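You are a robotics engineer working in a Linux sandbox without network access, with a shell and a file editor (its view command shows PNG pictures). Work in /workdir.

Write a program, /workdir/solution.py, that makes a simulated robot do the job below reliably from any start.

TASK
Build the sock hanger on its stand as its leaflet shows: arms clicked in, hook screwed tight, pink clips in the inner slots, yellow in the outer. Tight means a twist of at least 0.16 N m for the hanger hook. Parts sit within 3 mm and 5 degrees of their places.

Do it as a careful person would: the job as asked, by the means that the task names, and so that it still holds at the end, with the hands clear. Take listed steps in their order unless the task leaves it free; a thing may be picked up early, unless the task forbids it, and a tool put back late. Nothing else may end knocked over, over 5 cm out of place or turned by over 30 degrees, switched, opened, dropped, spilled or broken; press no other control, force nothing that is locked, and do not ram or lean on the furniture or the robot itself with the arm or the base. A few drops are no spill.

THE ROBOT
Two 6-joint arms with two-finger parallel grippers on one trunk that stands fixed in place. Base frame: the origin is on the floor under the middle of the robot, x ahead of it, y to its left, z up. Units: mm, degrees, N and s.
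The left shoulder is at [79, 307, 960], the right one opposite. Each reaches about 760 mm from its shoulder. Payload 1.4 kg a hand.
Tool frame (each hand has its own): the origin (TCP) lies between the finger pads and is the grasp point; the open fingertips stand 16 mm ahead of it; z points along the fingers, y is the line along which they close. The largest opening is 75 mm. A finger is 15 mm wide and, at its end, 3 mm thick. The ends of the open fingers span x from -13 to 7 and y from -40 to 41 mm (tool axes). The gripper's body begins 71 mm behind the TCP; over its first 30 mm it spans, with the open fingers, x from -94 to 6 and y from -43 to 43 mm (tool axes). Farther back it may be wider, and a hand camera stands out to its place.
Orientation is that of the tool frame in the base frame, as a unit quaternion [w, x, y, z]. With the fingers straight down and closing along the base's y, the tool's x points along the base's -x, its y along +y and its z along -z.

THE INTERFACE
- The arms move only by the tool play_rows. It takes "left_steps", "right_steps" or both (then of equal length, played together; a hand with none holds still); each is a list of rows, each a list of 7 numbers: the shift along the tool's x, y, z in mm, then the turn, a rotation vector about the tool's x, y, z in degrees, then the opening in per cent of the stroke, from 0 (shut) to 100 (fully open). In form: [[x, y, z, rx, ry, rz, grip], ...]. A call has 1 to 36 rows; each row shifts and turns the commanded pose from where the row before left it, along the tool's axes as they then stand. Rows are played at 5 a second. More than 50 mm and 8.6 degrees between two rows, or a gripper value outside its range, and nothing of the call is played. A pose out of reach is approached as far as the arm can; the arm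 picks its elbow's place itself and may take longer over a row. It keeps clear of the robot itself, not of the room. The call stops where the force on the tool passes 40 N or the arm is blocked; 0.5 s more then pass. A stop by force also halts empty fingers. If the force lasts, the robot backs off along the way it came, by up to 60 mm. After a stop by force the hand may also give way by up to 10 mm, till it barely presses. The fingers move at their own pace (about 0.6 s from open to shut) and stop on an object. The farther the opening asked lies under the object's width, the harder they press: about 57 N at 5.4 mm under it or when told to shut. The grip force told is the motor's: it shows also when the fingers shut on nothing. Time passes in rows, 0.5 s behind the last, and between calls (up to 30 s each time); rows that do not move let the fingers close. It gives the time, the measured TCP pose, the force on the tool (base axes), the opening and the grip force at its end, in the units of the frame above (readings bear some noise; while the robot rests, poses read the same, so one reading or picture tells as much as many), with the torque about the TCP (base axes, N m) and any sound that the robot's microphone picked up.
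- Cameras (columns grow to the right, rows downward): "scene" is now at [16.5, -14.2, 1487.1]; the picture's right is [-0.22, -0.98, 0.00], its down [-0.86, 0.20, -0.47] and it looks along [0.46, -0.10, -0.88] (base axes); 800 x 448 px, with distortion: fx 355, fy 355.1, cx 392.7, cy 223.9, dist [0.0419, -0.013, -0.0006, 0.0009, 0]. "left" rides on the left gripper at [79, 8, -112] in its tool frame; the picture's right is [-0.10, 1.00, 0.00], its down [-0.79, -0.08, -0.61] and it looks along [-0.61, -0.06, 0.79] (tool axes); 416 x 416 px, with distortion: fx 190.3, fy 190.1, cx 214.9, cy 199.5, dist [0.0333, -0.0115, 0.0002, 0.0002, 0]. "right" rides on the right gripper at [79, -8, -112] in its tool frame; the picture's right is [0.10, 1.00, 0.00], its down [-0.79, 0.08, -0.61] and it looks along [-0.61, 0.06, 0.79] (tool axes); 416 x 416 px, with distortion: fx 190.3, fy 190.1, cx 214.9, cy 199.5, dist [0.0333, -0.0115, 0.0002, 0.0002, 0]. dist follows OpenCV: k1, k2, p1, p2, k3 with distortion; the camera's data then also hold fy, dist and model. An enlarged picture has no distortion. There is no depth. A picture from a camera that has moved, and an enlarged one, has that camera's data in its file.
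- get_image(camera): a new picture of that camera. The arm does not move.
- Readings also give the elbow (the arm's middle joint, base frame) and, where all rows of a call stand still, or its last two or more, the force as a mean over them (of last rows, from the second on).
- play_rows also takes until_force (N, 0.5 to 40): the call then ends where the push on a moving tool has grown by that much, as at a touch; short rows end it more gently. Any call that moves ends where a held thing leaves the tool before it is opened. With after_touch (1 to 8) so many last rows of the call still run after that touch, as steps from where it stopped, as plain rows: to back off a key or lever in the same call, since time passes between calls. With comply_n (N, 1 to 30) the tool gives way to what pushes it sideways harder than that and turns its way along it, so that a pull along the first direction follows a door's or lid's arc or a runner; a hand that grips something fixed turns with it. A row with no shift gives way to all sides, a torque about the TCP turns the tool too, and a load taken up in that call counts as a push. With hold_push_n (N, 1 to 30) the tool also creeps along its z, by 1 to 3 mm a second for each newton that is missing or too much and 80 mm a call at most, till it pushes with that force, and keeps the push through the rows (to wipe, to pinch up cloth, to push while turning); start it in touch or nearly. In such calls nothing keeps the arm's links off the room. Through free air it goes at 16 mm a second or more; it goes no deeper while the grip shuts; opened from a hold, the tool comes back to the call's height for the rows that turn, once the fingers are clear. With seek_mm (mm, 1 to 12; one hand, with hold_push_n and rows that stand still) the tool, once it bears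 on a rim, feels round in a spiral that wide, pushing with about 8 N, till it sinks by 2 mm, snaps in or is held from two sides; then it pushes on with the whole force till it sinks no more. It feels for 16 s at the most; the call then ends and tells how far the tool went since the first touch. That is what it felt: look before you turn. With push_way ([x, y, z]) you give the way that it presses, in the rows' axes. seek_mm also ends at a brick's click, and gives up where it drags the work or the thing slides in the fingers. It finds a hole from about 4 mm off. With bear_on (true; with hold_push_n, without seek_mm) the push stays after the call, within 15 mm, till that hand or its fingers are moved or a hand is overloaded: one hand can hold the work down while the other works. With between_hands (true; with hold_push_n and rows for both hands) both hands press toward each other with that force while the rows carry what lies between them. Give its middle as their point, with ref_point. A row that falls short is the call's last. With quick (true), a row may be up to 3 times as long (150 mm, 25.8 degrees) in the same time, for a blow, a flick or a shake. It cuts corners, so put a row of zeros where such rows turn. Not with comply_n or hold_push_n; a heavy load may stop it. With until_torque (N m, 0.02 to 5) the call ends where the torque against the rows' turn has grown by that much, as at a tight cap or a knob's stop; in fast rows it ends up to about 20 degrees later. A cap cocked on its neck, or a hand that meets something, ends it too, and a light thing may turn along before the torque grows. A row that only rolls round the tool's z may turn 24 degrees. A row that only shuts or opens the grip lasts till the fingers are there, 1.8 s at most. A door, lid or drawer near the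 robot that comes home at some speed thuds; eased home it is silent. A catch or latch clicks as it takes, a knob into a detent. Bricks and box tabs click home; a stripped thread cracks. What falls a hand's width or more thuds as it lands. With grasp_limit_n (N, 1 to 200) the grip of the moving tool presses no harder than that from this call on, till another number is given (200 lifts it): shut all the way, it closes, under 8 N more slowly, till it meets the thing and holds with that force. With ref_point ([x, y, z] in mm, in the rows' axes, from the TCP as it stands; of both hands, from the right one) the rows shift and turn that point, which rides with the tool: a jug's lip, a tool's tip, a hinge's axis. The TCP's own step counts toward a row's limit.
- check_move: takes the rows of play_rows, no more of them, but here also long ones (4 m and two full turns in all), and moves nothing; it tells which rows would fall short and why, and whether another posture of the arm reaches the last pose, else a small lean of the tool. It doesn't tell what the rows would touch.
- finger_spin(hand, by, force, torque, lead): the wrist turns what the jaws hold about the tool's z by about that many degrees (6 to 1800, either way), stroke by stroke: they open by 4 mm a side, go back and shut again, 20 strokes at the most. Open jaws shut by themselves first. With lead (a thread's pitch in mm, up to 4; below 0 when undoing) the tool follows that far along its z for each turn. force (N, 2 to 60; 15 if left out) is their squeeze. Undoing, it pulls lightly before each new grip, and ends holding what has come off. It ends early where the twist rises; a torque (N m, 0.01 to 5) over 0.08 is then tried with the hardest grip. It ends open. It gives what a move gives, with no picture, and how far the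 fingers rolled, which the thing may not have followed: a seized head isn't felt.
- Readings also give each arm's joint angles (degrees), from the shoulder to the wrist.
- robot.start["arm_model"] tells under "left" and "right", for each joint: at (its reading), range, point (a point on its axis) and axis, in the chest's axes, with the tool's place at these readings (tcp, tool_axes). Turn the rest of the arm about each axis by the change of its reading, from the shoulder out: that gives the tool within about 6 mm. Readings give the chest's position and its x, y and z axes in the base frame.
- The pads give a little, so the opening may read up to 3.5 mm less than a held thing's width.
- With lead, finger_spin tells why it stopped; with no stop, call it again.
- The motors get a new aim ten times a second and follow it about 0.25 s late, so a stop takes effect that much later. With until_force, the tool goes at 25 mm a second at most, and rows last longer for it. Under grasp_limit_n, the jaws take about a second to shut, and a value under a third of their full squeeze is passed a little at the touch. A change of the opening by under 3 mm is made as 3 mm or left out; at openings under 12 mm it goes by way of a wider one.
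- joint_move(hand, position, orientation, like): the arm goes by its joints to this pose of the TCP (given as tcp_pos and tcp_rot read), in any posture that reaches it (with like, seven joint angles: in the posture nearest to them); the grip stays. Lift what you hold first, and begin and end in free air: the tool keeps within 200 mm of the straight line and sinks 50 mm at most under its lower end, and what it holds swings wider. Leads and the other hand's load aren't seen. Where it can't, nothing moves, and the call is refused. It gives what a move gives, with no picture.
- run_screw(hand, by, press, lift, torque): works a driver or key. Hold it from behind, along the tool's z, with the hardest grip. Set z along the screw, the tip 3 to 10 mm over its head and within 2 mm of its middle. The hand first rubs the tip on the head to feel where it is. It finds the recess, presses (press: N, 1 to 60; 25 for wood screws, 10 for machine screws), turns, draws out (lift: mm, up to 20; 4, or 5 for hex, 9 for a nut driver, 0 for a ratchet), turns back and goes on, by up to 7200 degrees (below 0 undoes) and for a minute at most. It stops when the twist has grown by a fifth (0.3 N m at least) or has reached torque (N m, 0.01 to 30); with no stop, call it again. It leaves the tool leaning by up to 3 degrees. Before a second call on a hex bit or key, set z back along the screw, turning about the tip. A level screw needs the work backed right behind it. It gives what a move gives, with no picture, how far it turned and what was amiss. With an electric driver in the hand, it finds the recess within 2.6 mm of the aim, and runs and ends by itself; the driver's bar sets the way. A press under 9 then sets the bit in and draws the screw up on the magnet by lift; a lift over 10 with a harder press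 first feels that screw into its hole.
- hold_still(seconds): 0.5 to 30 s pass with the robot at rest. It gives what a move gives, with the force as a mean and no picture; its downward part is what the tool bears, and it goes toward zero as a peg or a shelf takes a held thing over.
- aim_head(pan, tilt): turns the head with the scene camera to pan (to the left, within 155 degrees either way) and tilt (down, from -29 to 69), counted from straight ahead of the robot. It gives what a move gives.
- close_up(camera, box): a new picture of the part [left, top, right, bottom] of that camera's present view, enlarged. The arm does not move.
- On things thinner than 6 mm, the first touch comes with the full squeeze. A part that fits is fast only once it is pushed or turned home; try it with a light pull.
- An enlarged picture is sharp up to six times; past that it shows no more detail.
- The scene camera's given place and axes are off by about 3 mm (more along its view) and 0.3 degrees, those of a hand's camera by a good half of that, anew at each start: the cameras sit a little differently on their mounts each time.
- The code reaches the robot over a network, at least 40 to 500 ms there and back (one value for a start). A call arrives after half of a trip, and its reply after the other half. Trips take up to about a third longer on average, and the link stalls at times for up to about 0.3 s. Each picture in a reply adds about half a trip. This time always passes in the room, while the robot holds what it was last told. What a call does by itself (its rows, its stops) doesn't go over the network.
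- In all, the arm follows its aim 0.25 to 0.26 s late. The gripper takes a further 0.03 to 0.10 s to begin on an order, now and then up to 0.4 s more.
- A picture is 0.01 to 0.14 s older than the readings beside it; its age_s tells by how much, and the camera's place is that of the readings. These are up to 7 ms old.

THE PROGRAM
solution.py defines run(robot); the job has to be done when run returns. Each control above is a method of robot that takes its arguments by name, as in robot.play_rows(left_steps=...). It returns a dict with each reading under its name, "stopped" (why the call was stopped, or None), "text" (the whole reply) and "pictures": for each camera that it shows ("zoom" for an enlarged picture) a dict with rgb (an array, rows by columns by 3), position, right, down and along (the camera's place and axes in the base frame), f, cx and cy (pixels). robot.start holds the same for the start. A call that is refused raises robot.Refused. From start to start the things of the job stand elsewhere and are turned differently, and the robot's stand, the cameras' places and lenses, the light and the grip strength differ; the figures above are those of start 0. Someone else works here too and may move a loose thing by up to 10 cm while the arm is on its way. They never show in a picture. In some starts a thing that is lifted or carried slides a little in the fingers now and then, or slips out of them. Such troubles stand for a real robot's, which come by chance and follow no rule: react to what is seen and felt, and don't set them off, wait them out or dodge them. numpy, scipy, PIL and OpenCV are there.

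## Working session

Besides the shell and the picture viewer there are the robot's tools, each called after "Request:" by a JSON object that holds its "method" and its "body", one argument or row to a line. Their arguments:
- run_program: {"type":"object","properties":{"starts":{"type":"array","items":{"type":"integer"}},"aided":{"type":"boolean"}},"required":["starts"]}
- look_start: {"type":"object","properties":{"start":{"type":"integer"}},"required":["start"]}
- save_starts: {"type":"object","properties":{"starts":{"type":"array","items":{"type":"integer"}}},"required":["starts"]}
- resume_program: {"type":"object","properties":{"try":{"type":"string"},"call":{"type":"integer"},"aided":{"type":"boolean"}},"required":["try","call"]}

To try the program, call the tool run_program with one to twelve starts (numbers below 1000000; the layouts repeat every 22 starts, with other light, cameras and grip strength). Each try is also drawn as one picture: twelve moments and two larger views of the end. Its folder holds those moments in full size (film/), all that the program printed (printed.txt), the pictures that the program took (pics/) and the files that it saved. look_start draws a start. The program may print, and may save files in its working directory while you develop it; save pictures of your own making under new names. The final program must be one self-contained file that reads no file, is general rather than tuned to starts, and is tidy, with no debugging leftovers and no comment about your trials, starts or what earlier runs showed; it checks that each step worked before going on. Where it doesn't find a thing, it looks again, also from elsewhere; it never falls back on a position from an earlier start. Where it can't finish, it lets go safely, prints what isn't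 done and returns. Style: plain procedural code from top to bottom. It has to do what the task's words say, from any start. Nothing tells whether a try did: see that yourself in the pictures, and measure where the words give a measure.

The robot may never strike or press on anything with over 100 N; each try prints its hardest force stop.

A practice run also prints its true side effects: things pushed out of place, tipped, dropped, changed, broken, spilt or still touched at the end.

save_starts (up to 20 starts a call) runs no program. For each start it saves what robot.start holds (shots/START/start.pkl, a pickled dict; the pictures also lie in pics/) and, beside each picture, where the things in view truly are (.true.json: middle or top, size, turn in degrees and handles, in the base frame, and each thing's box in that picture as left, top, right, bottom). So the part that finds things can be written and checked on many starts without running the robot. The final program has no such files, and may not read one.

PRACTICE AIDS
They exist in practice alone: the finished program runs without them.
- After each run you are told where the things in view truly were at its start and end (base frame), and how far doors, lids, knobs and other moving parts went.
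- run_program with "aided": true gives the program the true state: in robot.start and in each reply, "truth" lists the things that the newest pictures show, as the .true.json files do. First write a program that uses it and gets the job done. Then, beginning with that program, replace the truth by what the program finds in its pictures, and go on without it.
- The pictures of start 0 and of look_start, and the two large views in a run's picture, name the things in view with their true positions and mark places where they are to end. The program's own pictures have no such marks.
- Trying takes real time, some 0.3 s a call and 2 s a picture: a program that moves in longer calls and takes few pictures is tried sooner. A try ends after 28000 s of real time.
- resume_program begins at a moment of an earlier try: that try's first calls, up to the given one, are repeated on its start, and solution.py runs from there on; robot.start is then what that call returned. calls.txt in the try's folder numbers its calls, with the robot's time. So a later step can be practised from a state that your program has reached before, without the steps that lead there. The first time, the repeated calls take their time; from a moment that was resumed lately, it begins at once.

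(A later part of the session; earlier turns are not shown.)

Request:
{"method": "run_program", "body": {
  "starts": [44,45,46,47,48,49,50,51,52,53,54,55],
  "aided": true
}}

```text
start 44: the program ran to its end; ended at 1688 s after 1133 calls; force stops 0; side effects: none; picture: runs/046_start44/film.png
truly, at the start (base frame, mm): hanger arm middle [307.0, 125.0, 738.0], turned -85.0 degrees; pink hanger clip middle [352.0, -205.0, 769.0], turned -112.0 degrees; yellow hanger clip middle [336.0, -246.0, 769.0], turned -112.0 degrees; hanger arm middle [355.0, 129.0, 738.0], turned -85.0 degrees; pink hanger clip middle [377.0, -262.0, 769.0], turned -112.0 degrees; yellow hanger clip middle [393.0, -221.0, 769.0], turned -112.0 degrees; hanger arm middle [402.0, 134.0, 738.0], turned -85.0 degrees; pink hanger clip middle [434.0, -237.0, 769.0], turned -112.0 degrees; yellow hanger clip middle [418.0, -278.0, 769.0], turned -112.0 degrees; hanger arm middle [450.0, 138.0, 738.0], turned -85.0 degrees; pink hanger clip middle [459.0, -294.0, 769.0], turned -112.0 degrees; yellow hanger clip middle [475.0, -253.0, 769.0], turned -112.0 degrees; hanger arm middle [498.0, 143.0, 738.0], turned -85.0 degrees; pink hanger clip middle [516.0, -270.0, 769.0], turned -112.0 degrees; yellow hanger clip middle [500.0, -311.0, 769.0], turned -112.0 degrees; hanger arm middle [546.0, 147.0, 738.0], turned -85.0 degrees
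truly, at the end (base frame, mm): hanger arm middle [621.0, -34.0, 810.0], turned 30.0 degrees; pink hanger clip middle [622.0, -108.0, 788.0], turned -31.0 degrees; yellow hanger clip middle [557.0, 55.0, 788.0], turned -91.0 degrees; hanger arm middle [554.0, -145.0, 810.0], turned -90.0 degrees; pink hanger clip middle [621.0, -31.0, 788.0], turned -150.0 degrees; yellow hanger clip middle [663.0, -7.0, 788.0], turned -150.0 degrees; hanger arm middle [491.0, -30.0, 810.0], turned 149.0 degrees; pink hanger clip middle [490.0, -108.0, 788.0], turned -151.0 degrees; yellow hanger clip middle [664.0, -132.0, 788.0], turned -32.0 degrees; hanger arm middle [489.0, -106.0, 810.0], turned -150.0 degrees; pink hanger clip middle [556.0, -146.0, 788.0], turned -90.0 degrees; yellow hanger clip middle [448.0, -132.0, 788.0], turned -151.0 degrees; hanger arm middle [620.0, -109.0, 810.0], turned -30.0 degrees; pink hanger clip middle [489.0, -31.0, 788.0], turned -29.0 degrees; yellow hanger clip middle [556.0, -194.0, 788.0], turned -90.0 degrees; hanger arm middle [558.0, 6.0, 810.0], turned 88.0 degrees
['The sock hanger is built.']
calls 1133 real 1882 built 19

start 45: the program ran to its end; ended at 1873 s after 1070 calls; force stops 0; side effects: none; picture: runs/046_start45/film.png
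truly, at the start (base frame, mm): hanger arm middle [321.0, 73.0, 738.0], turned -43.0 degrees; pink hanger clip middle [418.0, -100.0, 769.0], turned -75.0 degrees; yellow hanger clip middle [429.0, -142.0, 769.0], turned -75.0 degrees; hanger arm middle [228.0, 293.0, 726.0], turned 33.0 degrees; pink hanger clip middle [472.0, -131.0, 769.0], turned -75.0 degrees; yellow hanger clip middle [460.0, -88.0, 769.0], turned -75.0 degrees; hanger arm middle [386.0, 144.0, 738.0], turned -43.0 degrees; pink hanger clip middle [503.0, -77.0, 769.0], turned -75.0 degrees; yellow hanger clip middle [514.0, -119.0, 769.0], turned -75.0 degrees; hanger arm middle [418.0, 179.0, 738.0], turned -43.0 degrees; pink hanger clip middle [557.0, -108.0, 769.0], turned -75.0 degrees; yellow hanger clip middle [545.0, -65.0, 769.0], turned -75.0 degrees; hanger arm middle [451.0, 214.0, 738.0], turned -43.0 degrees; pink hanger clip middle [588.0, -54.0, 769.0], turned -75.0 degrees; yellow hanger clip middle [599.0, -96.0, 769.0], turned -75.0 degrees; hanger arm middle [484.0, 250.0, 738.0], turned -43.0 degrees
truly, at the end (base frame, mm): hanger arm middle [475.0, 78.0, 810.0], turned -165.0 degrees; pink hanger clip middle [622.0, 116.0, 788.0], turned -166.0 degrees; yellow hanger clip middle [669.0, 129.0, 788.0], turned 15.0 degrees; hanger arm middle [622.0, 114.0, 810.0], turned 15.0 degrees; pink hanger clip middle [529.0, 22.0, 788.0], turned -106.0 degrees; yellow hanger clip middle [637.0, 7.0, 788.0], turned -46.0 degrees; hanger arm middle [527.0, 23.0, 810.0], turned -105.0 degrees; pink hanger clip middle [567.0, 169.0, 788.0], turned -103.0 degrees; yellow hanger clip middle [579.0, 216.0, 788.0], turned -105.0 degrees; hanger arm middle [569.0, 169.0, 810.0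], turned 76.0 degrees; pink hanger clip middle [476.0, 76.0, 788.0], turned -165.0 degrees; yellow hanger clip middle [428.0, 64.0, 788.0], turned -166.0 degrees; hanger arm middle [600.0, 41.0, 810.0], turned -46.0 degrees; pink hanger clip middle [494.0, 150.0, 788.0], turned -45.0 degrees; yellow hanger clip middle [459.0, 185.0, 788.0], turned -45.0 degrees; hanger arm middle [496.0, 150.0, 810.0], turned 135.0 degrees
['The sock hanger is built.']
calls 1070 real 1944 built 19

start 46: the program ran to its end; ended at 1769 s after 1127 calls; force stops 0; side effects: none; picture: runs/046_start46/film.png
truly, at the start (base frame, mm): hanger arm middle [368.0, -17.0, 738.0], turned -59.0 degrees; pink hanger clip middle [344.0, -191.0, 769.0], turned -97.0 degrees; yellow hanger clip middle [339.0, -235.0, 769.0], turned -97.0 degrees; hanger arm middle [409.0, 8.0, 738.0], turned -59.0 degrees; pink hanger clip middle [383.0, -240.0, 769.0], turned -97.0 degrees; yellow hanger clip middle [388.0, -196.0, 769.0], turned -97.0 degrees; hanger arm middle [450.0, 32.0, 738.0], turned -59.0 degrees; pink hanger clip middle [432.0, -202.0, 769.0], turned -97.0 degrees; yellow hanger clip middle [426.0, -246.0, 769.0], turned -97.0 degrees; hanger arm middle [491.0, 57.0, 738.0], turned -59.0 degrees; pink hanger clip middle [470.0, -251.0, 769.0], turned -97.0 degrees; yellow hanger clip middle [475.0, -207.0, 769.0], turned -97.0 degrees; hanger arm middle [532.0, 82.0, 738.0], turned -59.0 degrees; pink hanger clip middle [519.0, -213.0, 769.0], turned -97.0 degrees; yellow hanger clip middle [514.0, -256.0, 769.0], turned -97.0 degrees; hanger arm middle [574.0, 107.0, 738.0], turned -59.0 degrees
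truly, at the end (base frame, mm): hanger arm middle [539.0, -106.0, 810.0], turned -150.0 degrees; pink hanger clip middle [670.0, -107.0, 788.0], turned -32.0 degrees; yellow hanger clip middle [607.0, 54.0, 788.0], turned -90.0 degrees; hanger arm middle [671.0, -33.0, 810.0], turned 30.0 degrees; pink hanger clip middle [605.0, -146.0, 788.0], turned -90.0 degrees; yellow hanger clip middle [714.0, -132.0, 788.0], turned -31.0 degrees; hanger arm middle [669.0, -109.0, 810.0], turned -30.0 degrees; pink hanger clip middle [671.0, -31.0, 788.0], turned -150.0 degrees; yellow hanger clip middle [713.0, -6.0, 788.0], turned -150.0 degrees; hanger arm middle [608.0, 5.0, 810.0], turned 88.0 degrees; pink hanger clip middle [606.0, 7.0, 788.0], turned -90.0 degrees; yellow hanger clip middle [497.0, -132.0, 788.0], turned -150.0 degrees; hanger arm middle [540.0, -31.0, 810.0], turned 150.0 degrees; pink hanger clip middle [540.0, -108.0, 788.0], turned -150.0 degrees; yellow hanger clip middle [497.0, -8.0, 788.0], turned -29.0 degrees; hanger arm middle [603.0, -145.0, 810.0], turned -90.0 degrees
['left hand stopped on its way: None', 'The sock hanger is built.']
calls 1127 real 1918 built 19

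start 47: the program ran to its end; ended at 1898 s after 1145 calls; force stops 0; side effects: none; picture: runs/046_start47/film.png
truly, at the start (base frame, mm): hanger arm middle [320.0, 313.0, 738.0], turned -117.0 degrees; pink hanger clip middle [308.0, -247.0, 769.0], turned -79.0 degrees; yellow hanger clip middle [316.0, -291.0, 769.0], turned -79.0 degrees; hanger arm middle [363.0, 291.0, 738.0], turned -117.0 degrees; pink hanger clip middle [360.0, -282.0, 769.0], turned -79.0 degrees; yellow hanger clip middle [352.0, -239.0, 769.0], turned -79.0 degrees; hanger arm middle [405.0, 269.0, 738.0], turned -117.0 degrees; pink hanger clip middle [395.0, -231.0, 769.0], turned -79.0 degrees; yellow hanger clip middle [403.0, -274.0, 769.0], turned -79.0 degrees; hanger arm middle [470.0, -55.0, 726.0], turned 122.0 degrees; pink hanger clip middle [446.0, -266.0, 769.0], turned -79.0 degrees; yellow hanger clip middle [438.0, -223.0, 769.0], turned -79.0 degrees; hanger arm middle [491.0, 225.0, 738.0], turned -117.0 degrees; pink hanger clip middle [481.0, -215.0, 769.0], turned -79.0 degrees; yellow hanger clip middle [489.0, -258.0, 769.0], turned -79.0 degrees; hanger arm middle [533.0, 203.0, 738.0], turned -117.0 degrees
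truly, at the end (base frame, mm): hanger arm middle [621.0, 17.0, 810.0], turned 31.0 degrees; pink hanger clip middle [556.0, 56.0, 788.0], turned -93.0 degrees; yellow hanger clip middle [449.0, -84.0, 788.0], turned -149.0 degrees; hanger arm middle [553.0, -95.0, 810.0], turned -91.0 degrees; pink hanger clip middle [553.0, -96.0, 788.0], turned -92.0 degrees; yellow hanger clip middle [554.0, 104.0, 788.0], turned -90.0 degrees; hanger arm middle [490.0, 19.0, 810.0], turned 150.0 degrees; pink hanger clip middle [489.0, -57.0, 788.0], turned -153.0 degrees; yellow hanger clip middle [555.0, -146.0, 788.0], turned -91.0 degrees; hanger arm middle [620.0, -59.0, 810.0], turned -30.0 degrees; pink hanger clip middle [622.0, 17.0, 788.0], turned -149.0 degrees; yellow hanger clip middle [663.0, 44.0, 788.0], turned -149.0 degrees; hanger arm middle [556.0, 56.0, 810.0], turned 91.0 degrees; pink hanger clip middle [489.0, 19.0, 788.0], turned -30.0 degrees; yellow hanger clip middle [663.0, -82.0, 788.0], turned -30.0 degrees; hanger arm middle [490.0, -57.0, 810.0], turned -149.0 degrees
['The sock hanger is built.']
calls 1145 real 2028 built 19

start 48: the program ran to its end; ended at 1762 s after 1133 calls; force stops 0; side effects: none; picture: runs/046_start48/film.png
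truly, at the start (base frame, mm): hanger arm middle [309.0, 266.0, 738.0], turned -102.0 degrees; pink hanger clip middle [278.0, -187.0, 769.0], turned -89.0 degrees; yellow hanger clip middle [279.0, -231.0, 769.0], turned -89.0 degrees; hanger arm middle [356.0, 256.0, 738.0], turned -102.0 degrees; pink hanger clip middle [323.0, -230.0, 769.0], turned -89.0 degrees; yellow hanger clip middle [322.0, -186.0, 769.0], turned -89.0 degrees; hanger arm middle [403.0, 246.0, 738.0], turned -102.0 degrees; pink hanger clip middle [366.0, -185.0, 769.0], turned -89.0 degrees; yellow hanger clip middle [367.0, -229.0, 769.0], turned -89.0 degrees; hanger arm middle [450.0, 236.0, 738.0], turned -102.0 degrees; pink hanger clip middle [411.0, -228.0, 769.0], turned -89.0 degrees; yellow hanger clip middle [410.0, -184.0, 769.0], turned -89.0 degrees; hanger arm middle [497.0, 226.0, 738.0], turned -102.0 degrees; pink hanger clip middle [454.0, -183.0, 769.0], turned -89.0 degrees; yellow hanger clip middle [455.0, -227.0, 769.0], turned -89.0 degrees; hanger arm middle [544.0, 216.0, 738.0], turned -102.0 degrees
truly, at the end (base frame, mm): hanger arm middle [507.0, 55.0, 811.0], turned 90.0 degrees; pink hanger clip middle [441.0, 19.0, 788.0], turned -32.0 degrees; yellow hanger clip middle [398.0, 42.0, 788.0], turned -30.0 degrees; hanger arm middle [572.0, 16.0, 810.0], turned 30.0 degrees; pink hanger clip middle [505.0, 56.0, 788.0], turned -49.0 degrees; yellow hanger clip middle [505.0, 104.0, 788.0], turned -90.0 degrees; hanger arm middle [439.0, -56.0, 810.0], turned -151.0 degrees; pink hanger clip middle [439.0, -56.0, 788.0], turned -152.0 degrees; yellow hanger clip middle [505.0, -146.0, 788.0], turned -91.0 degrees; hanger arm middle [503.0, -96.0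, 810.0], turned -90.0 degrees; pink hanger clip middle [504.0, -96.0, 788.0], turned -92.0 degrees; yellow hanger clip middle [614.0, 42.0, 788.0], turned -151.0 degrees; hanger arm middle [441.0, 19.0, 810.0], turned 150.0 degrees; pink hanger clip middle [572.0, 17.0, 788.0], turned -151.0 degrees; yellow hanger clip middle [614.0, -84.0, 788.0], turned -32.0 degrees; hanger arm middle [570.0, -60.0, 810.0], turned -31.0 degrees
['Setback: a clip is not seen in its slot', 'The sock hanger is built.']
calls 1133 real 1952 built 19

start 49: the program ran to its end; ended at 2113 s after 1284 calls; force stops 0; side effects: none; picture: runs/046_start49/film.png
truly, at the start (base frame, mm): hanger arm middle [381.0, 169.0, 738.0], turned -81.0 degrees; pink hanger clip middle [411.0, -183.0, 769.0], turned -101.0 degrees; yellow hanger clip middle [403.0, -226.0, 769.0], turned -101.0 degrees; hanger arm middle [461.0, 17.0, 726.0], turned -165.0 degrees; pink hanger clip middle [446.0, -235.0, 769.0], turned -101.0 degrees; yellow hanger clip middle [454.0, -191.0, 769.0], turned -101.0 degrees; hanger arm middle [444.0, 319.0, 726.0], turned 166.0 degrees; pink hanger clip middle [497.0, -200.0, 769.0], turned -101.0 degrees; yellow hanger clip middle [489.0, -243.0, 769.0], turned -101.0 degrees; hanger arm middle [524.0, 191.0, 738.0], turned -81.0 degrees; pink hanger clip middle [532.0, -251.0, 769.0], turned -101.0 degrees; yellow hanger clip middle [541.0, -208.0, 769.0], turned -101.0 degrees; hanger arm middle [571.0, 199.0, 738.0], turned -81.0 degrees; pink hanger clip middle [584.0, -217.0, 769.0], turned -101.0 degrees; yellow hanger clip middle [575.0, -260.0, 769.0], turned -101.0 degrees; hanger arm middle [619.0, 206.0, 738.0], turned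 -81.0 degrees
truly, at the end (base frame, mm): hanger arm middle [604.0, -96.0, 810.0], turned -89.0 degrees; pink hanger clip middle [671.0, 19.0, 788.0], turned -149.0 degrees; yellow hanger clip middle [712.0, 45.0, 788.0], turned -149.0 degrees; hanger arm middle [671.0, 17.0, 810.0], turned 31.0 degrees; pink hanger clip middle [539.0, 18.0, 788.0], turned -29.0 degrees; yellow hanger clip middle [607.0, -144.0, 788.0], turned -90.0 degrees; hanger arm middle [540.0, 19.0, 810.0], turned 150.0 degrees; pink hanger clip middle [604.0, 56.0, 788.0], turned -90.0 degrees; yellow hanger clip middle [715.0, -80.0, 788.0], turned -30.0 degrees; hanger arm middle [670.0, -58.0, 810.0], turned -29.0 degrees; pink hanger clip middle [607.0, -95.0, 788.0], turned -89.0 degrees; yellow hanger clip middle [603.0, 105.0, 788.0], turned -89.0 degrees; hanger arm middle [540.0, -57.0, 810.0], turned -149.0 degrees; pink hanger clip middle [672.0, -56.0, 788.0], turned -29.0 degrees; yellow hanger clip middle [497.0, 42.0, 788.0], turned -30.0 degrees; hanger arm middle [606.0, 56.0, 810.0], turned 91.0 degrees
['part sits so in the fingers that its place', 'The sock hanger is built.']
calls 1284 real 2208 built 19

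start 50: the program ran to its end; ended at 1410 s after 1015 calls; force stops 0; side effects: none; picture: runs/046_start50/film.png
truly, at the start (base frame, mm): hanger arm middle [256.0, 144.0, 738.0], turned -107.0 degrees; pink hanger clip middle [345.0, -268.0, 769.0], turned -99.0 degrees; yellow hanger clip middle [339.0, -312.0, 769.0], turned -99.0 degrees; hanger arm middle [302.0, 130.0, 738.0], turned -107.0 degrees; pink hanger clip middle [382.0, -318.0, 769.0], turned -99.0 degrees; yellow hanger clip middle [389.0, -275.0, 769.0], turned -99.0 degrees; hanger arm middle [426.0, 278.0, 726.0], turned 170.0 degrees; pink hanger clip middle [432.0, -282.0, 769.0], turned -99.0 degrees; yellow hanger clip middle [426.0, -325.0, 769.0], turned -99.0 degrees; hanger arm middle [393.0, 102.0, 738.0], turned -107.0 degrees; pink hanger clip middle [469.0, -332.0, 769.0], turned -99.0 degrees; yellow hanger clip middle [476.0, -288.0, 769.0], turned -99.0 degrees; hanger arm middle [439.0, 88.0, 738.0], turned -107.0 degrees; pink hanger clip middle [519.0, -295.0, 769.0], turned -99.0 degrees; yellow hanger clip middle [512.0, -339.0, 769.0], turned -99.0 degrees; hanger arm middle [485.0, 73.0, 738.0], turned -107.0 degrees
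truly, at the end (base frame, mm): hanger arm middle [504.0, -146.0, 810.0], turned -90.0 degrees; pink hanger clip middle [505.0, 6.0, 788.0], turned -90.0 degrees; yellow hanger clip middle [504.0, -196.0, 788.0], turned -91.0 degrees; hanger arm middle [441.0, -31.0, 810.0], turned 150.0 degrees; pink hanger clip middle [440.0, -108.0, 788.0], turned -151.0 degrees; yellow hanger clip middle [397.0, -132.0, 788.0], turned -151.0 degrees; hanger arm middle [439.0, -106.0, 810.0], turned -150.0 degrees; pink hanger clip middle [438.0, -33.0, 788.0], turned -29.0 degrees; yellow hanger clip middle [396.0, -9.0, 788.0], turned -30.0 degrees; hanger arm middle [570.0, -109.0, 810.0], turned -30.0 degrees; pink hanger clip middle [571.0, -31.0, 788.0], turned -148.0 degrees; yellow hanger clip middle [505.0, 55.0, 788.0], turned -89.0 degrees; hanger arm middle [507.0, 5.0, 810.0], turned 90.0 degrees; pink hanger clip middle [506.0, -146.0, 788.0], turned -90.0 degrees; yellow hanger clip middle [612.0, -7.0, 788.0], turned -150.0 degrees; hanger arm middle [571.0, -33.0, 810.0], turned 30.0 degrees
['The sock hanger is built.']
calls 1015 real 1651 built 19

start 51: the program ran to its end; ended at 1772 s after 1232 calls; force stops 0; side effects: none; picture: runs/046_start51/film.png
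truly, at the start (base frame, mm): hanger arm middle [244.0, 93.0, 738.0], turned -41.0 degrees; pink hanger clip middle [424.0, -115.0, 769.0], turned -68.0 degrees; yellow hanger clip middle [441.0, -156.0, 769.0], turned -68.0 degrees; hanger arm middle [275.0, 129.0, 738.0], turned -41.0 degrees; pink hanger clip middle [482.0, -139.0, 769.0], turned -68.0 degrees; yellow hanger clip middle [465.0, -99.0, 769.0], turned -68.0 degrees; hanger arm middle [307.0, 165.0, 738.0], turned -41.0 degrees; pink hanger clip middle [506.0, -82.0, 769.0], turned -68.0 degrees; yellow hanger clip middle [522.0, -123.0, 769.0], turned -68.0 degrees; hanger arm middle [338.0, 201.0, 738.0], turned -41.0 degrees; pink hanger clip middle [563.0, -106.0, 769.0], turned -68.0 degrees; yellow hanger clip middle [546.0, -65.0, 769.0], turned -68.0 degrees; hanger arm middle [370.0, 237.0, 738.0], turned -41.0 degrees; pink hanger clip middle [587.0, -48.0, 769.0], turned -68.0 degrees; yellow hanger clip middle [604.0, -89.0, 769.0], turned -68.0 degrees; hanger arm middle [402.0, 273.0, 738.0], turned -41.0 degrees
truly, at the end (base frame, mm): hanger arm middle [475.0, 77.0, 810.0], turned -165.0 degrees; pink hanger clip middle [602.0, 43.0, 788.0], turned 134.0 degrees; yellow hanger clip middle [669.0, 130.0, 788.0], turned 16.0 degrees; hanger arm middle [601.0, 42.0, 810.0], turned -45.0 degrees; pink hanger clip middle [622.0, 116.0, 788.0], turned -155.0 degrees; yellow hanger clip middle [638.0, 8.0, 788.0], turned -45.0 degrees; hanger arm middle [528.0, 23.0, 810.0], turned -104.0 degrees; pink hanger clip middle [566.0, 169.0, 788.0], turned -104.0 degrees; yellow hanger clip middle [578.0, 216.0, 788.0], turned -104.0 degrees; hanger arm middle [568.0, 169.0, 810.0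], turned 76.0 degrees; pink hanger clip middle [494.0, 150.0, 788.0], turned -44.0 degrees; yellow hanger clip middle [428.0, 63.0, 788.0], turned -166.0 degrees; hanger arm middle [621.0, 115.0, 810.0], turned 16.0 degrees; pink hanger clip middle [475.0, 76.0, 788.0], turned 15.0 degrees; yellow hanger clip middle [459.0, 184.0, 788.0], turned -45.0 degrees; hanger arm middle [496.0, 150.0, 810.0], turned 135.0 degrees
['The sock hanger is built.']
calls 1232 real 2051 built 19

start 52: the program ran to its end; ended at 2128 s after 1068 calls; force stops 0; side effects: none; picture: runs/046_start52/film.png
truly, at the start (base frame, mm): hanger arm middle [251.0, 63.0, 738.0], turned -104.0 degrees; pink hanger clip middle [376.0, -196.0, 769.0], turned -103.0 degrees; yellow hanger clip middle [366.0, -238.0, 769.0], turned -103.0 degrees; hanger arm middle [297.0, 51.0, 738.0], turned -104.0 degrees; pink hanger clip middle [408.0, -248.0, 769.0], turned -103.0 degrees; yellow hanger clip middle [419.0, -206.0, 769.0], turned -103.0 degrees; hanger arm middle [344.0, 39.0, 738.0], turned -104.0 degrees; pink hanger clip middle [461.0, -216.0, 769.0], turned -103.0 degrees; yellow hanger clip middle [451.0, -259.0, 769.0], turned -103.0 degrees; hanger arm middle [390.0, 27.0, 738.0], turned -104.0 degrees; pink hanger clip middle [494.0, -269.0, 769.0], turned -103.0 degrees; yellow hanger clip middle [504.0, -226.0, 769.0], turned -103.0 degrees; hanger arm middle [437.0, 15.0, 738.0], turned -104.0 degrees; pink hanger clip middle [547.0, -236.0, 769.0], turned -103.0 degrees; yellow hanger clip middle [537.0, -279.0, 769.0], turned -103.0 degrees; hanger arm middle [483.0, 3.0, 738.0], turned -104.0 degrees
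truly, at the end (base frame, mm): hanger arm middle [439.0, -157.0, 810.0], turned -150.0 degrees; pink hanger clip middle [439.0, -81.0, 788.0], turned -30.0 degrees; yellow hanger clip middle [505.0, -245.0, 788.0], turned -92.0 degrees; hanger arm middle [503.0, -195.0, 810.0], turned -90.0 degrees; pink hanger clip middle [571.0, -81.0, 788.0], turned -149.0 degrees; yellow hanger clip middle [397.0, -183.0, 788.0], turned 29.0 degrees; hanger arm middle [441.0, -81.0, 810.0], turned 150.0 degrees; pink hanger clip middle [505.0, -44.0, 788.0], turned -90.0 degrees; yellow hanger clip middle [398.0, -58.0, 788.0], turned -31.0 degrees; hanger arm middle [571.0, -83.0, 810.0], turned 30.0 degrees; pink hanger clip middle [506.0, -195.0, 788.0], turned -90.0 degrees; yellow hanger clip middle [613.0, -56.0, 788.0], turned -149.0 degrees; hanger arm middle [570.0, -159.0, 810.0], turned -30.0 degrees; pink hanger clip middle [440.0, -158.0, 788.0], turned 32.0 degrees; yellow hanger clip middle [613.0, -182.0, 788.0], turned -30.0 degrees; hanger arm middle [507.0, -44.0, 810.0], turned 90.0 degrees
['The sock hanger is built.']
calls 1068 real 2119 built 19

start 53: the program ran to its end; ended at 1627 s after 1013 calls; force stops 0; side effects: none; picture: runs/046_start53/film.png
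truly, at the start (base frame, mm): hanger arm middle [294.0, 11.0, 738.0], turned -75.0 degrees; pink hanger clip middle [345.0, -304.0, 769.0], turned -68.0 degrees; yellow hanger clip middle [362.0, -344.0, 769.0], turned -68.0 degrees; hanger arm middle [341.0, 24.0, 738.0], turned -75.0 degrees; pink hanger clip middle [402.0, -328.0, 769.0], turned -68.0 degrees; yellow hanger clip middle [386.0, -287.0, 769.0], turned -68.0 degrees; hanger arm middle [387.0, 36.0, 738.0], turned -75.0 degrees; pink hanger clip middle [427.0, -271.0, 769.0], turned -68.0 degrees; yellow hanger clip middle [443.0, -312.0, 769.0], turned -68.0 degrees; hanger arm middle [433.0, 49.0, 738.0], turned -75.0 degrees; pink hanger clip middle [484.0, -295.0, 769.0], turned -68.0 degrees; yellow hanger clip middle [468.0, -254.0, 769.0], turned -68.0 degrees; hanger arm middle [480.0, 61.0, 738.0], turned -75.0 degrees; pink hanger clip middle [509.0, -238.0, 769.0], turned -68.0 degrees; yellow hanger clip middle [525.0, -279.0, 769.0], turned -68.0 degrees; hanger arm middle [526.0, 73.0, 738.0], turned -75.0 degrees
truly, at the end (base frame, mm): hanger arm middle [553.0, -145.0, 810.0], turned -91.0 degrees; pink hanger clip middle [622.0, -32.0, 788.0], turned 29.0 degrees; yellow hanger clip middle [448.0, -7.0, 788.0], turned -31.0 degrees; hanger arm middle [557.0, 6.0, 810.0], turned 90.0 degrees; pink hanger clip middle [490.0, -108.0, 788.0], turned 30.0 degrees; yellow hanger clip middle [448.0, -132.0, 788.0], turned 30.0 degrees; hanger arm middle [489.0, -106.0, 810.0], turned -150.0 degrees; pink hanger clip middle [490.0, -33.0, 788.0], turned -29.0 degrees; yellow hanger clip middle [664.0, -133.0, 788.0], turned -30.0 degrees; hanger arm middle [491.0, -31.0, 810.0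], turned 150.0 degrees; pink hanger clip middle [555.0, 7.0, 788.0], turned -90.0 degrees; yellow hanger clip middle [554.0, -194.0, 788.0], turned -91.0 degrees; hanger arm middle [620.0, -109.0, 810.0], turned -30.0 degrees; pink hanger clip middle [555.0, -145.0, 788.0], turned -90.0 degrees; yellow hanger clip middle [664.0, -7.0, 788.0], turned -150.0 degrees; hanger arm middle [622.0, -34.0, 810.0], turned 30.0 degrees
['Setback: a part slipped out of the right han', "hand's camera does not make out an arm's sl", 'The sock hanger is built.']
calls 1013 real 1809 built 19

start 54: the program ran to its end; ended at 1886 s after 1237 calls; force stops 0; side effects: none; picture: runs/046_start54/film.png
truly, at the start (base frame, mm): hanger arm middle [447.0, 164.0, 738.0], turned -125.0 degrees; pink hanger clip middle [421.0, -89.0, 769.0], turned -160.0 degrees; yellow hanger clip middle [380.0, -105.0, 769.0], turned -160.0 degrees; hanger arm middle [486.0, 136.0, 738.0], turned -125.0 degrees; pink hanger clip middle [395.0, -146.0, 769.0], turned -160.0 degrees; yellow hanger clip middle [437.0, -131.0, 769.0], turned -160.0 degrees; hanger arm middle [526.0, 109.0, 738.0], turned -125.0 degrees; pink hanger clip middle [452.0, -172.0, 769.0], turned -160.0 degrees; yellow hanger clip middle [411.0, -187.0, 769.0], turned -160.0 degrees; hanger arm middle [565.0, 82.0, 738.0], turned -125.0 degrees; pink hanger clip middle [426.0, -228.0, 769.0], turned -160.0 degrees; yellow hanger clip middle [467.0, -213.0, 769.0], turned -160.0 degrees; hanger arm middle [605.0, 55.0, 738.0], turned -125.0 degrees; pink hanger clip middle [483.0, -254.0, 769.0], turned -160.0 degrees; yellow hanger clip middle [441.0, -270.0, 769.0], turned -160.0 degrees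; hanger arm middle [644.0, 27.0, 738.0], turned -125.0 degrees
truly, at the end (base frame, mm): hanger arm middle [501.0, -50.0, 810.0], turned 105.0 degrees; pink hanger clip middle [541.0, -196.0, 788.0], turned 105.0 degrees; yellow hanger clip middle [607.0, -33.0, 788.0], turned -133.0 degrees; hanger arm middle [539.0, -197.0, 810.0], turned -74.0 degrees; pink hanger clip middle [447.0, -106.0, 788.0], turned 166.0 degrees; yellow hanger clip middle [553.0, -245.0, 788.0], turned -75.0 degrees; hanger arm middle [447.0, -104.0, 810.0], turned 166.0 degrees; pink hanger clip middle [573.0, -68.0, 788.0], turned -132.0 degrees; yellow hanger clip middle [434.0, -213.0, 788.0], turned -134.0 degrees; hanger arm middle [592.0, -144.0, 810.0], turned -14.0 degrees; pink hanger clip middle [499.0, -50.0, 788.0], turned 107.0 degrees; yellow hanger clip middle [486.0, -4.0, 788.0], turned -74.0 degrees; hanger arm middle [574.0, -71.0, 810.0], turned 45.0 degrees; pink hanger clip middle [468.0, -178.0, 788.0], turned -134.0 degrees; yellow hanger clip middle [399.0, -94.0, 788.0], turned 166.0 degrees; hanger arm middle [466.0, -177.0, 810.0], turned -134.0 degrees
['Setback: no way was found to bring the next', 'The sock hanger is built.']
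calls 1237 real 2115 built 19

start 55: the program ran to its end; ended at 2325 s after 1358 calls; force stops 1, the hardest at 47 N; side effects: none; picture: runs/046_start55/film.png
truly, at the start (base frame, mm): hanger arm middle [346.0, 235.0, 738.0], turned -100.0 degrees; pink hanger clip middle [455.0, -251.0, 769.0], turned -81.0 degrees; yellow hanger clip middle [461.0, -294.0, 769.0], turned -81.0 degrees; hanger arm middle [393.0, 227.0, 738.0], turned -100.0 degrees; pink hanger clip middle [505.0, -287.0, 769.0], turned -81.0 degrees; yellow hanger clip middle [498.0, -244.0, 769.0], turned -81.0 degrees; hanger arm middle [403.0, 61.0, 726.0], turned 14.0 degrees; pink hanger clip middle [542.0, -237.0, 769.0], turned -81.0 degrees; yellow hanger clip middle [548.0, -281.0, 769.0], turned -81.0 degrees; hanger arm middle [488.0, 210.0, 738.0], turned -100.0 degrees; pink hanger clip middle [592.0, -274.0, 769.0], turned -81.0 degrees; yellow hanger clip middle [585.0, -230.0, 769.0], turned -81.0 degrees; hanger arm middle [535.0, 202.0, 738.0], turned -100.0 degrees; pink hanger clip middle [629.0, -224.0, 769.0], turned -81.0 degrees; yellow hanger clip middle [635.0, -267.0, 769.0], turned -81.0 degrees; hanger arm middle [582.0, 194.0, 738.0], turned -100.0 degrees
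truly, at the end (base frame, mm): hanger arm middle [539.0, -57.0, 810.0], turned -149.0 degrees; pink hanger clip middle [670.0, 20.0, 788.0], turned -149.0 degrees; yellow hanger clip middle [606.0, -146.0, 788.0], turned -90.0 degrees; hanger arm middle [671.0, 18.0, 810.0], turned 31.0 degrees; pink hanger clip middle [541.0, -59.0, 788.0], turned -150.0 degrees; yellow hanger clip middle [604.0, 104.0, 788.0], turned -90.0 degrees; hanger arm middle [670.0, -58.0, 810.0], turned -29.0 degrees; pink hanger clip middle [540.0, 18.0, 788.0], turned -30.0 degrees; yellow hanger clip middle [498.0, 43.0, 788.0], turned -31.0 degrees; hanger arm middle [540.0, 19.0, 810.0], turned 150.0 degrees; pink hanger clip middle [606.0, -97.0, 788.0], turned -91.0 degrees; yellow hanger clip middle [713.0, 44.0, 788.0], turned -147.0 degrees; hanger arm middle [604.0, -95.0, 810.0], turned -90.0 degrees; pink hanger clip middle [672.0, -56.0, 788.0], turned -29.0 degrees; yellow hanger clip middle [715.0, -81.0, 788.0], turned -29.0 degrees; hanger arm middle [606.0, 56.0, 810.0], turned 91.0 degrees
['Setback: a part slipped out of the right han', 'hook is not seen on the stud', 'hook is not seen on the stud', "hand's camera does not make out an arm's sl", 'The sock hanger is built.']
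calls 1358 real 2314 built 19
```

```bash
cd /workdir; grep -n -B22 -A40 "not seen in its slot" runs/046_start48/log.txt | grep -v -E "check \('arm|lying|leaflet|File|^[0-9]+-    " | cut -c1-190
```

```text
439-   fit 220 in_hand l 0.64 236 [-2.12  0.5  -1.26 -0.31  1.19  0.03]
440-   fit 221 in_hand l 0.78 233 [-5.76  0.31 -0.69 -0.29 31.53  0.14]
441-   way 144 [860, 940, 936, 976, 1013, 979, 918] 8.0
442-   fit 222 in_hand l 0.76 266 [-0.45  0.18  0.39 -0.13 -0.31  0.03]
443-   fit 223 see_slot l 0.87 358 [-2.49  0.96  0.01 -0.25  0.23  0.28]
444-   TRUE ('p', 1) #775 left 6 [  0.    1.   -6.2 -26.2   0. ]
445-   fit 224 in_hand l 0.8 268 [ 0.98 -0.09 -0.52 -0.1   0.27 -0.01]
446-   fit 225 see_slot l 0.82 411 [-1.47 -0.47  0.17 -0.78  0.14 -0.41]
447-   fit 226 see_slot l 0.8 335 [-2.67  0.17  1.01 -0.53  0.19  0.01]
448-   fit 227 see_slot l 0.83 290 [-3.18  1.34  0.85 -0.41  0.19  2.67]
449-short 13.2 8.7
450-   fit 228 see_slot l 0.85 273 [-2.97  2.31  0.65 -0.12  0.16  1.44]
451-short 12.4 11.2
452-   fit 229 see_slot l 0.84 273 [-3.17  3.3   0.84 -0.04  0.2   0.45]
453-short 12.6 13.6
454-   play#789 release  l t 1283.7 [473.08  54.45 834.89]  F [ 0.5  0.1 -0.2] op 26.5  ['heard: thud']
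455-   TRUE ('p', 2) #791 left 6 [ 0.   0.  -1.  -0.6  0. ]
456-   TRUE ('p', 4) #791 left 6 [-1.   0.  -0.5 -0.5  0. ]
457-   fit 230 see_slot l 0.36 335 [-2.87 -3.76  0.74 -0.28  0.44 -2.23]
458-   fit 231 see_slot l 0.79 355 [-2.48 -0.22  0.29 -0.38  0.18 -4.4 ]
459-   fit 232 into_slot l 0.22 107 [-1.62  4.27 -0.45  6.94 -1.43 -0.16]
460-seat [-1.62  4.27 -0.45  6.94 -1.43 -0.16] 4.3 0.22 2.1
461:Setback: a clip is not seen in its slot
462-   way 6 [888, 909, 910, 910, 909, 948] 0.0
463-   check ('pink', 1) 0.11 245 [-3.84  1.63  1.6   0.03 -0.04 -0.05]
470-   check ('hook', 0) 0.85 374 [-0.13 -0.28  0.45 -0.06 -0.52  1.58]
471-   check ('pink', 0) 0.86 235 [-1.12  0.26  0.48  0.03 -0.75  2.07]
472-   check ('pink', 5) 0.71 182 [0.72 0.11 0.28 0.27 0.19 2.17]
473-   check ('pink', 3) 0.91 263 [-0.94 -0.72  0.14 -0.09 -0.52  0.3 ]
474-   check ('pink', 4) 0.92 236 [-0.5   0.61  0.26 -0.55 -0.07 -0.31]
475-   check ('pink', 2) 0.81 234 [ 0.63  0.34  0.29 -0.52  0.27 -0.3 ]
480-   placed ('pink', 1) 0.21 154 0.0 [  7.56   0.12   0.32  -9.4   17.84 118.51]
481-   way 8 [1007, 928, 918, 925, 924, 918, 888] 1.0
484-survey [('pink', [495.0, 200.0, 747.0], 77)] 6 built 12 twist 0.9
486-block 6.0 [0. 0. 0.]
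487---- call 817 real 1517
488-1309.2 pink table [495. 200. 747.] left -> slot ('pink', 1)   91 25 [5.7]
489-   way 17 [867, 902, 899, 898, 898, 899, 902, 864, 784] 2.0
490-   fit 233 find l 0.83 115 [ 1.79  2.17 -1.57  0.28  0.09 -0.37]
491-   fit 234 find l 0.78 101 [ 1.33 -0.45  0.61 -0.07 -0.16  0.17]
492-   settle 3 [ 4.08 -7.12 -1.87  1.18  1.16 -0.81] 33
493-   fit 235 in_hand l 0.3 69 [ 3.42 -0.44 -0.59  0.52  2.49  0.  ]
494-   fit 236 in_hand l 0.73 90 [  8.19  -0.06   3.75   1.07 -23.49   0.18]
495-   way 198 [788, 796, 809, 826, 893, 893, 895, 922, 927, 931, 934, 934, 953, 928] 8.0
496-   arrival 7.1
497-   fit 237 in_hand l 0.33 85 [ 0.87 -0.16 -0.07 -0.13  2.63 -0.  ]
498-   fit 238 in_hand l 0.58 92 [  3.02   0.2    3.3    1.2  -26.61   0.52]
499-   fit 239 see_slot l 0.89 161 [ 0.97  0.41  0.24 -0.13 -0.36  0.42]
500-   TRUE ('p', 1) #841 left 6 [ 41.    3.   -0.9 -26.5   6. ]
501-   fit 240 in_hand l 0.32 95 [ 0.96  0.01  0.35  0.86  1.98 -0.  ]
```

```bash
cd /workdir; grep -n -E "TRUE|^seat|^[0-9.]+ (pink|yellow)|^out|check \('(pink|yellow)" runs/046_start51/log.txt | cut -c1-150 | head -70
```

```text
388:964.7 pink hole [ 428. -120.  798.] left -> slot ('pink', 0)   -7 35 [5.3, 0.0, 0.0, 0.0, 0.0, 0.1]
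401:   TRUE ('p', 0) #655 left 6 [-1.   0.   0.2  0.4  0. ]
404:seat [-2.82  2.18  3.09  0.25  0.3  -0.35] -2.2 0.95 4.4
406:1013.9 pink slot [620. 119. 822.] left -> slot ('pink', 3) via  -6 50 [0.3, 1.3, 1.0, 0.3, 0.3, 7.5]
411:out 8.5 1.0
413:out -1.6 1.1
418:   TRUE ('p', 3) #676 left 6 [ 62.    0.   -0.1 -30.9   6. ]
421:   TRUE ('p', 3) #683 left 6 [ 62.    0.   -0.7 -19.2   5. ]
423:   TRUE ('p', 3) #691 left 6 [60.   0.  -0.8  0.7  5. ]
428:   TRUE ('p', 3) #697 left 6 [60.   0.  -0.8  0.7  0. ]
431:seat [-0.18 -0.07  0.99  1.82 -0.25  0.19] -0.2 0.83 5.7
433:1073.8 pink slot [480.  66. 818.] right -> slot ('pink', 5)   51 45 [0.2, 0.0, 0.0, 0.0, 0.0, 0.2]
438:   TRUE ('p', 3) #709 right 6 [ 62.    1.   -1.3 -20.2   5. ]
440:out 3.5 2.4
441:   TRUE ('p', 3) #711 right 6 [ 62.    1.   -1.9 -25.2   4. ]
443:out -1.9 2.6
456:   TRUE ('p', 5) #734 right 6 [-1.   1.  -0.9  0.7  0. ]
461:seat [ 0.77 -0.2   0.89  0.62  0.26 -1.73] -0.2 0.9 4.6
463:1127.0 pink hole [ 485. -146.  799.] right -> slot ('pink', 3) via  45 30 [7.3, 1.0, 1.0, 0.1, 0.0]
471:   TRUE ('p', 3) #759 right 6 [ 40.    1.   -2.8 -31.2   5. ]
474:   TRUE ('p', 3) #762 right 6 [ 40.    1.   -2.9 -21.8   2. ]
476:   TRUE ('p', 3) #769 right 6 [41.   0.  -1.4  2.   4. ]
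479:   TRUE ('p', 3) #773 right 6 [41.   0.  -0.8  0.7  0. ]
482:seat [ 0.05  1.32  0.91 -0.46 -1.86  1.79] -1.1 0.86 5.1
484:1181.6 pink slot [480.  67. 818.] left -> slot ('pink', 0)   -60 45 [0.2, 0.0, 0.0, 0.0, 0.0]
489:   TRUE ('p', 3) #786 left 6 [ 48.    1.    2.1 -23.7   4. ]
492:out -2.3 4.9
499:   TRUE ('p', 0) #798 left 6 [  9.    2.    3.1 -32.6   7. ]
502:   TRUE ('p', 0) #803 left 6 [  9.    2.    1.1 -23.4   5. ]
505:   TRUE ('p', 0) #811 left 6 [9.  2.  1.1 0.  3. ]
508:   TRUE ('p', 0) #815 left 6 [9.  0.  0.2 0.4 0. ]
511:seat [-0.27  0.83  0.17 -2.93 -0.74  3.23] 0.8 0.59 3.4
513:1237.0 pink hole [511. -89. 798.] left -> slot ('pink', 1)   -62 35 [1.0, 1.0, 0.8, 0.1]
527:   TRUE ('p', 1) #852 left 6 [ 0.   0.  -1.   1.5  0. ]
530:seat [ 0.34 -1.06  0.96 -1.44  1.22 -0.25] -1.1 0.8 4.8
532:1283.5 pink hole [ 568. -115.  799.] left -> slot ('pink', 2)   5 50 [1.3, 1.0, 0.1]
546:   TRUE ('p', 2) #885 left 6 [1.  0.  0.4 0.6 0. ]
549:seat [-0.25 -1.4   0.94 -1.65  2.41  1.9 ] -1.4 0.71 3.3
551:1327.3 pink hole [593. -58. 799.] right -> slot ('pink', 3)   83 35 [1.1, 0.1]
566:   TRUE ('p', 3) #924 right 6 [0.  0.  0.2 0.4 0. ]
569:seat [ 0.76 -0.25  0.17 -1.98  0.31  0.51] -0.2 0.83 4.7
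571:1379.7 pink hole [650. -84. 800.] right -> slot ('pink', 4)   -10 40 [0.1]
588:seat [ 0.67 -0.22  1.08 -1.57 -0.06 -0.31] 0.2 0.91 6.4
597:   check ('pink', 5) 0.89 274 [ 0.07 -0.9   0.86  0.68 -0.51 -1.98]
598:   check ('pink', 0) 0.96 95 [-1.26 -0.36  1.1  -0.53  0.07  0.38]
599:   check ('pink', 1) 0.92 289 [-0.29 -0.03  0.14 -0.69 -0.33  0.6 ]
600:   check ('pink', 2) 0.91 272 [-0.53  0.76  0.3  -0.87  0.43  1.45]
601:   check ('pink', 3) 0.82 121 [ 1.04 -0.19  0.36  0.07  0.07  0.81]
602:   check ('pink', 4) 0.91 237 [ 0.74  1.35  0.5  -0.96 -0.28 -0.35]
610:1428.6 yellow hole [ 444. -161.  799.] left -> slot ('yellow', 0)   -10 45 [4.8, 0.0, 0.0, 0.0, 0.0, 0.3]
624:   TRUE ('y', 0) #1009 left 6 [ 0.   0.   0.3 -0.2  0. ]
627:seat [-1.17 -0.28  0.34 -2.66 -1.96  0.31] -0.3 0.85 5.5
629:1482.5 yellow hole [ 469. -104.  799.] right -> slot ('yellow', 5)   40 50 [0.0, 0.0, 0.0, 0.0, 0.3]
646:   TRUE ('y', 5) #1048 right 6 [-1.   0.   0.5  0.4  0. ]
649:seat [-0.88 -0.37  0.39  1.89 -0.09 -0.56] -0.4 0.86 6.0
651:1536.6 yellow hole [ 526. -130.  800.] left -> slot ('yellow', 1)   -59 45 [0.2, 0.2, 0.0, 0.0]
665:   TRUE ('y', 1) #1079 left 6 [ 0.   0.  -1.2  0.1  0. ]
668:seat [-1.47  0.15  0.14  1.59 -1.95 -0.48] -0.1 0.78 4.7
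670:1586.4 yellow hole [608. -99. 800.] right -> slot ('yellow', 2)   30 50 [0.3, 0.0, 0.0]
687:   TRUE ('y', 2) #1122 right 6 [1.  0.  0.4 1.2 0. ]
690:seat [ 0.05 -2.26 -0.6   4.04 -1.11  0.98] 2.3 0.82 4.5
692:1641.8 yellow hole [552. -73. 800.] right -> slot ('yellow', 3)   -11 35 [0.1, 0.0]
706:   TRUE ('y', 3) #1158 right 6 [-1.   0.  -0.7  1.   0. ]
709:seat [-0.07 -0.5   0.97  0.49  1.25 -0.99] -0.5 0.91 5.6
711:1688.1 yellow hole [634. -43. 800.] right -> slot ('yellow', 4)   -20 45 [0.2]
727:seat [-0.48 -1.21  0.2   2.05 -0.22 -0.19] -1.2 0.84 6.1
736:   check ('pink', 5) 0.9 274 [ 0.06 -0.93  0.87  0.66 -0.53 -1.98]
737:   check ('pink', 0) 0.97 95 [-1.23 -0.39  1.09 -0.54  0.06  0.42]
738:   check ('pink', 1) 0.91 290 [-0.28 -0.08  0.12 -0.69 -0.34  0.52]
739:   check ('pink', 2) 0.82 281 [-0.54  0.68  0.31 -0.9   0.42  1.01]
```

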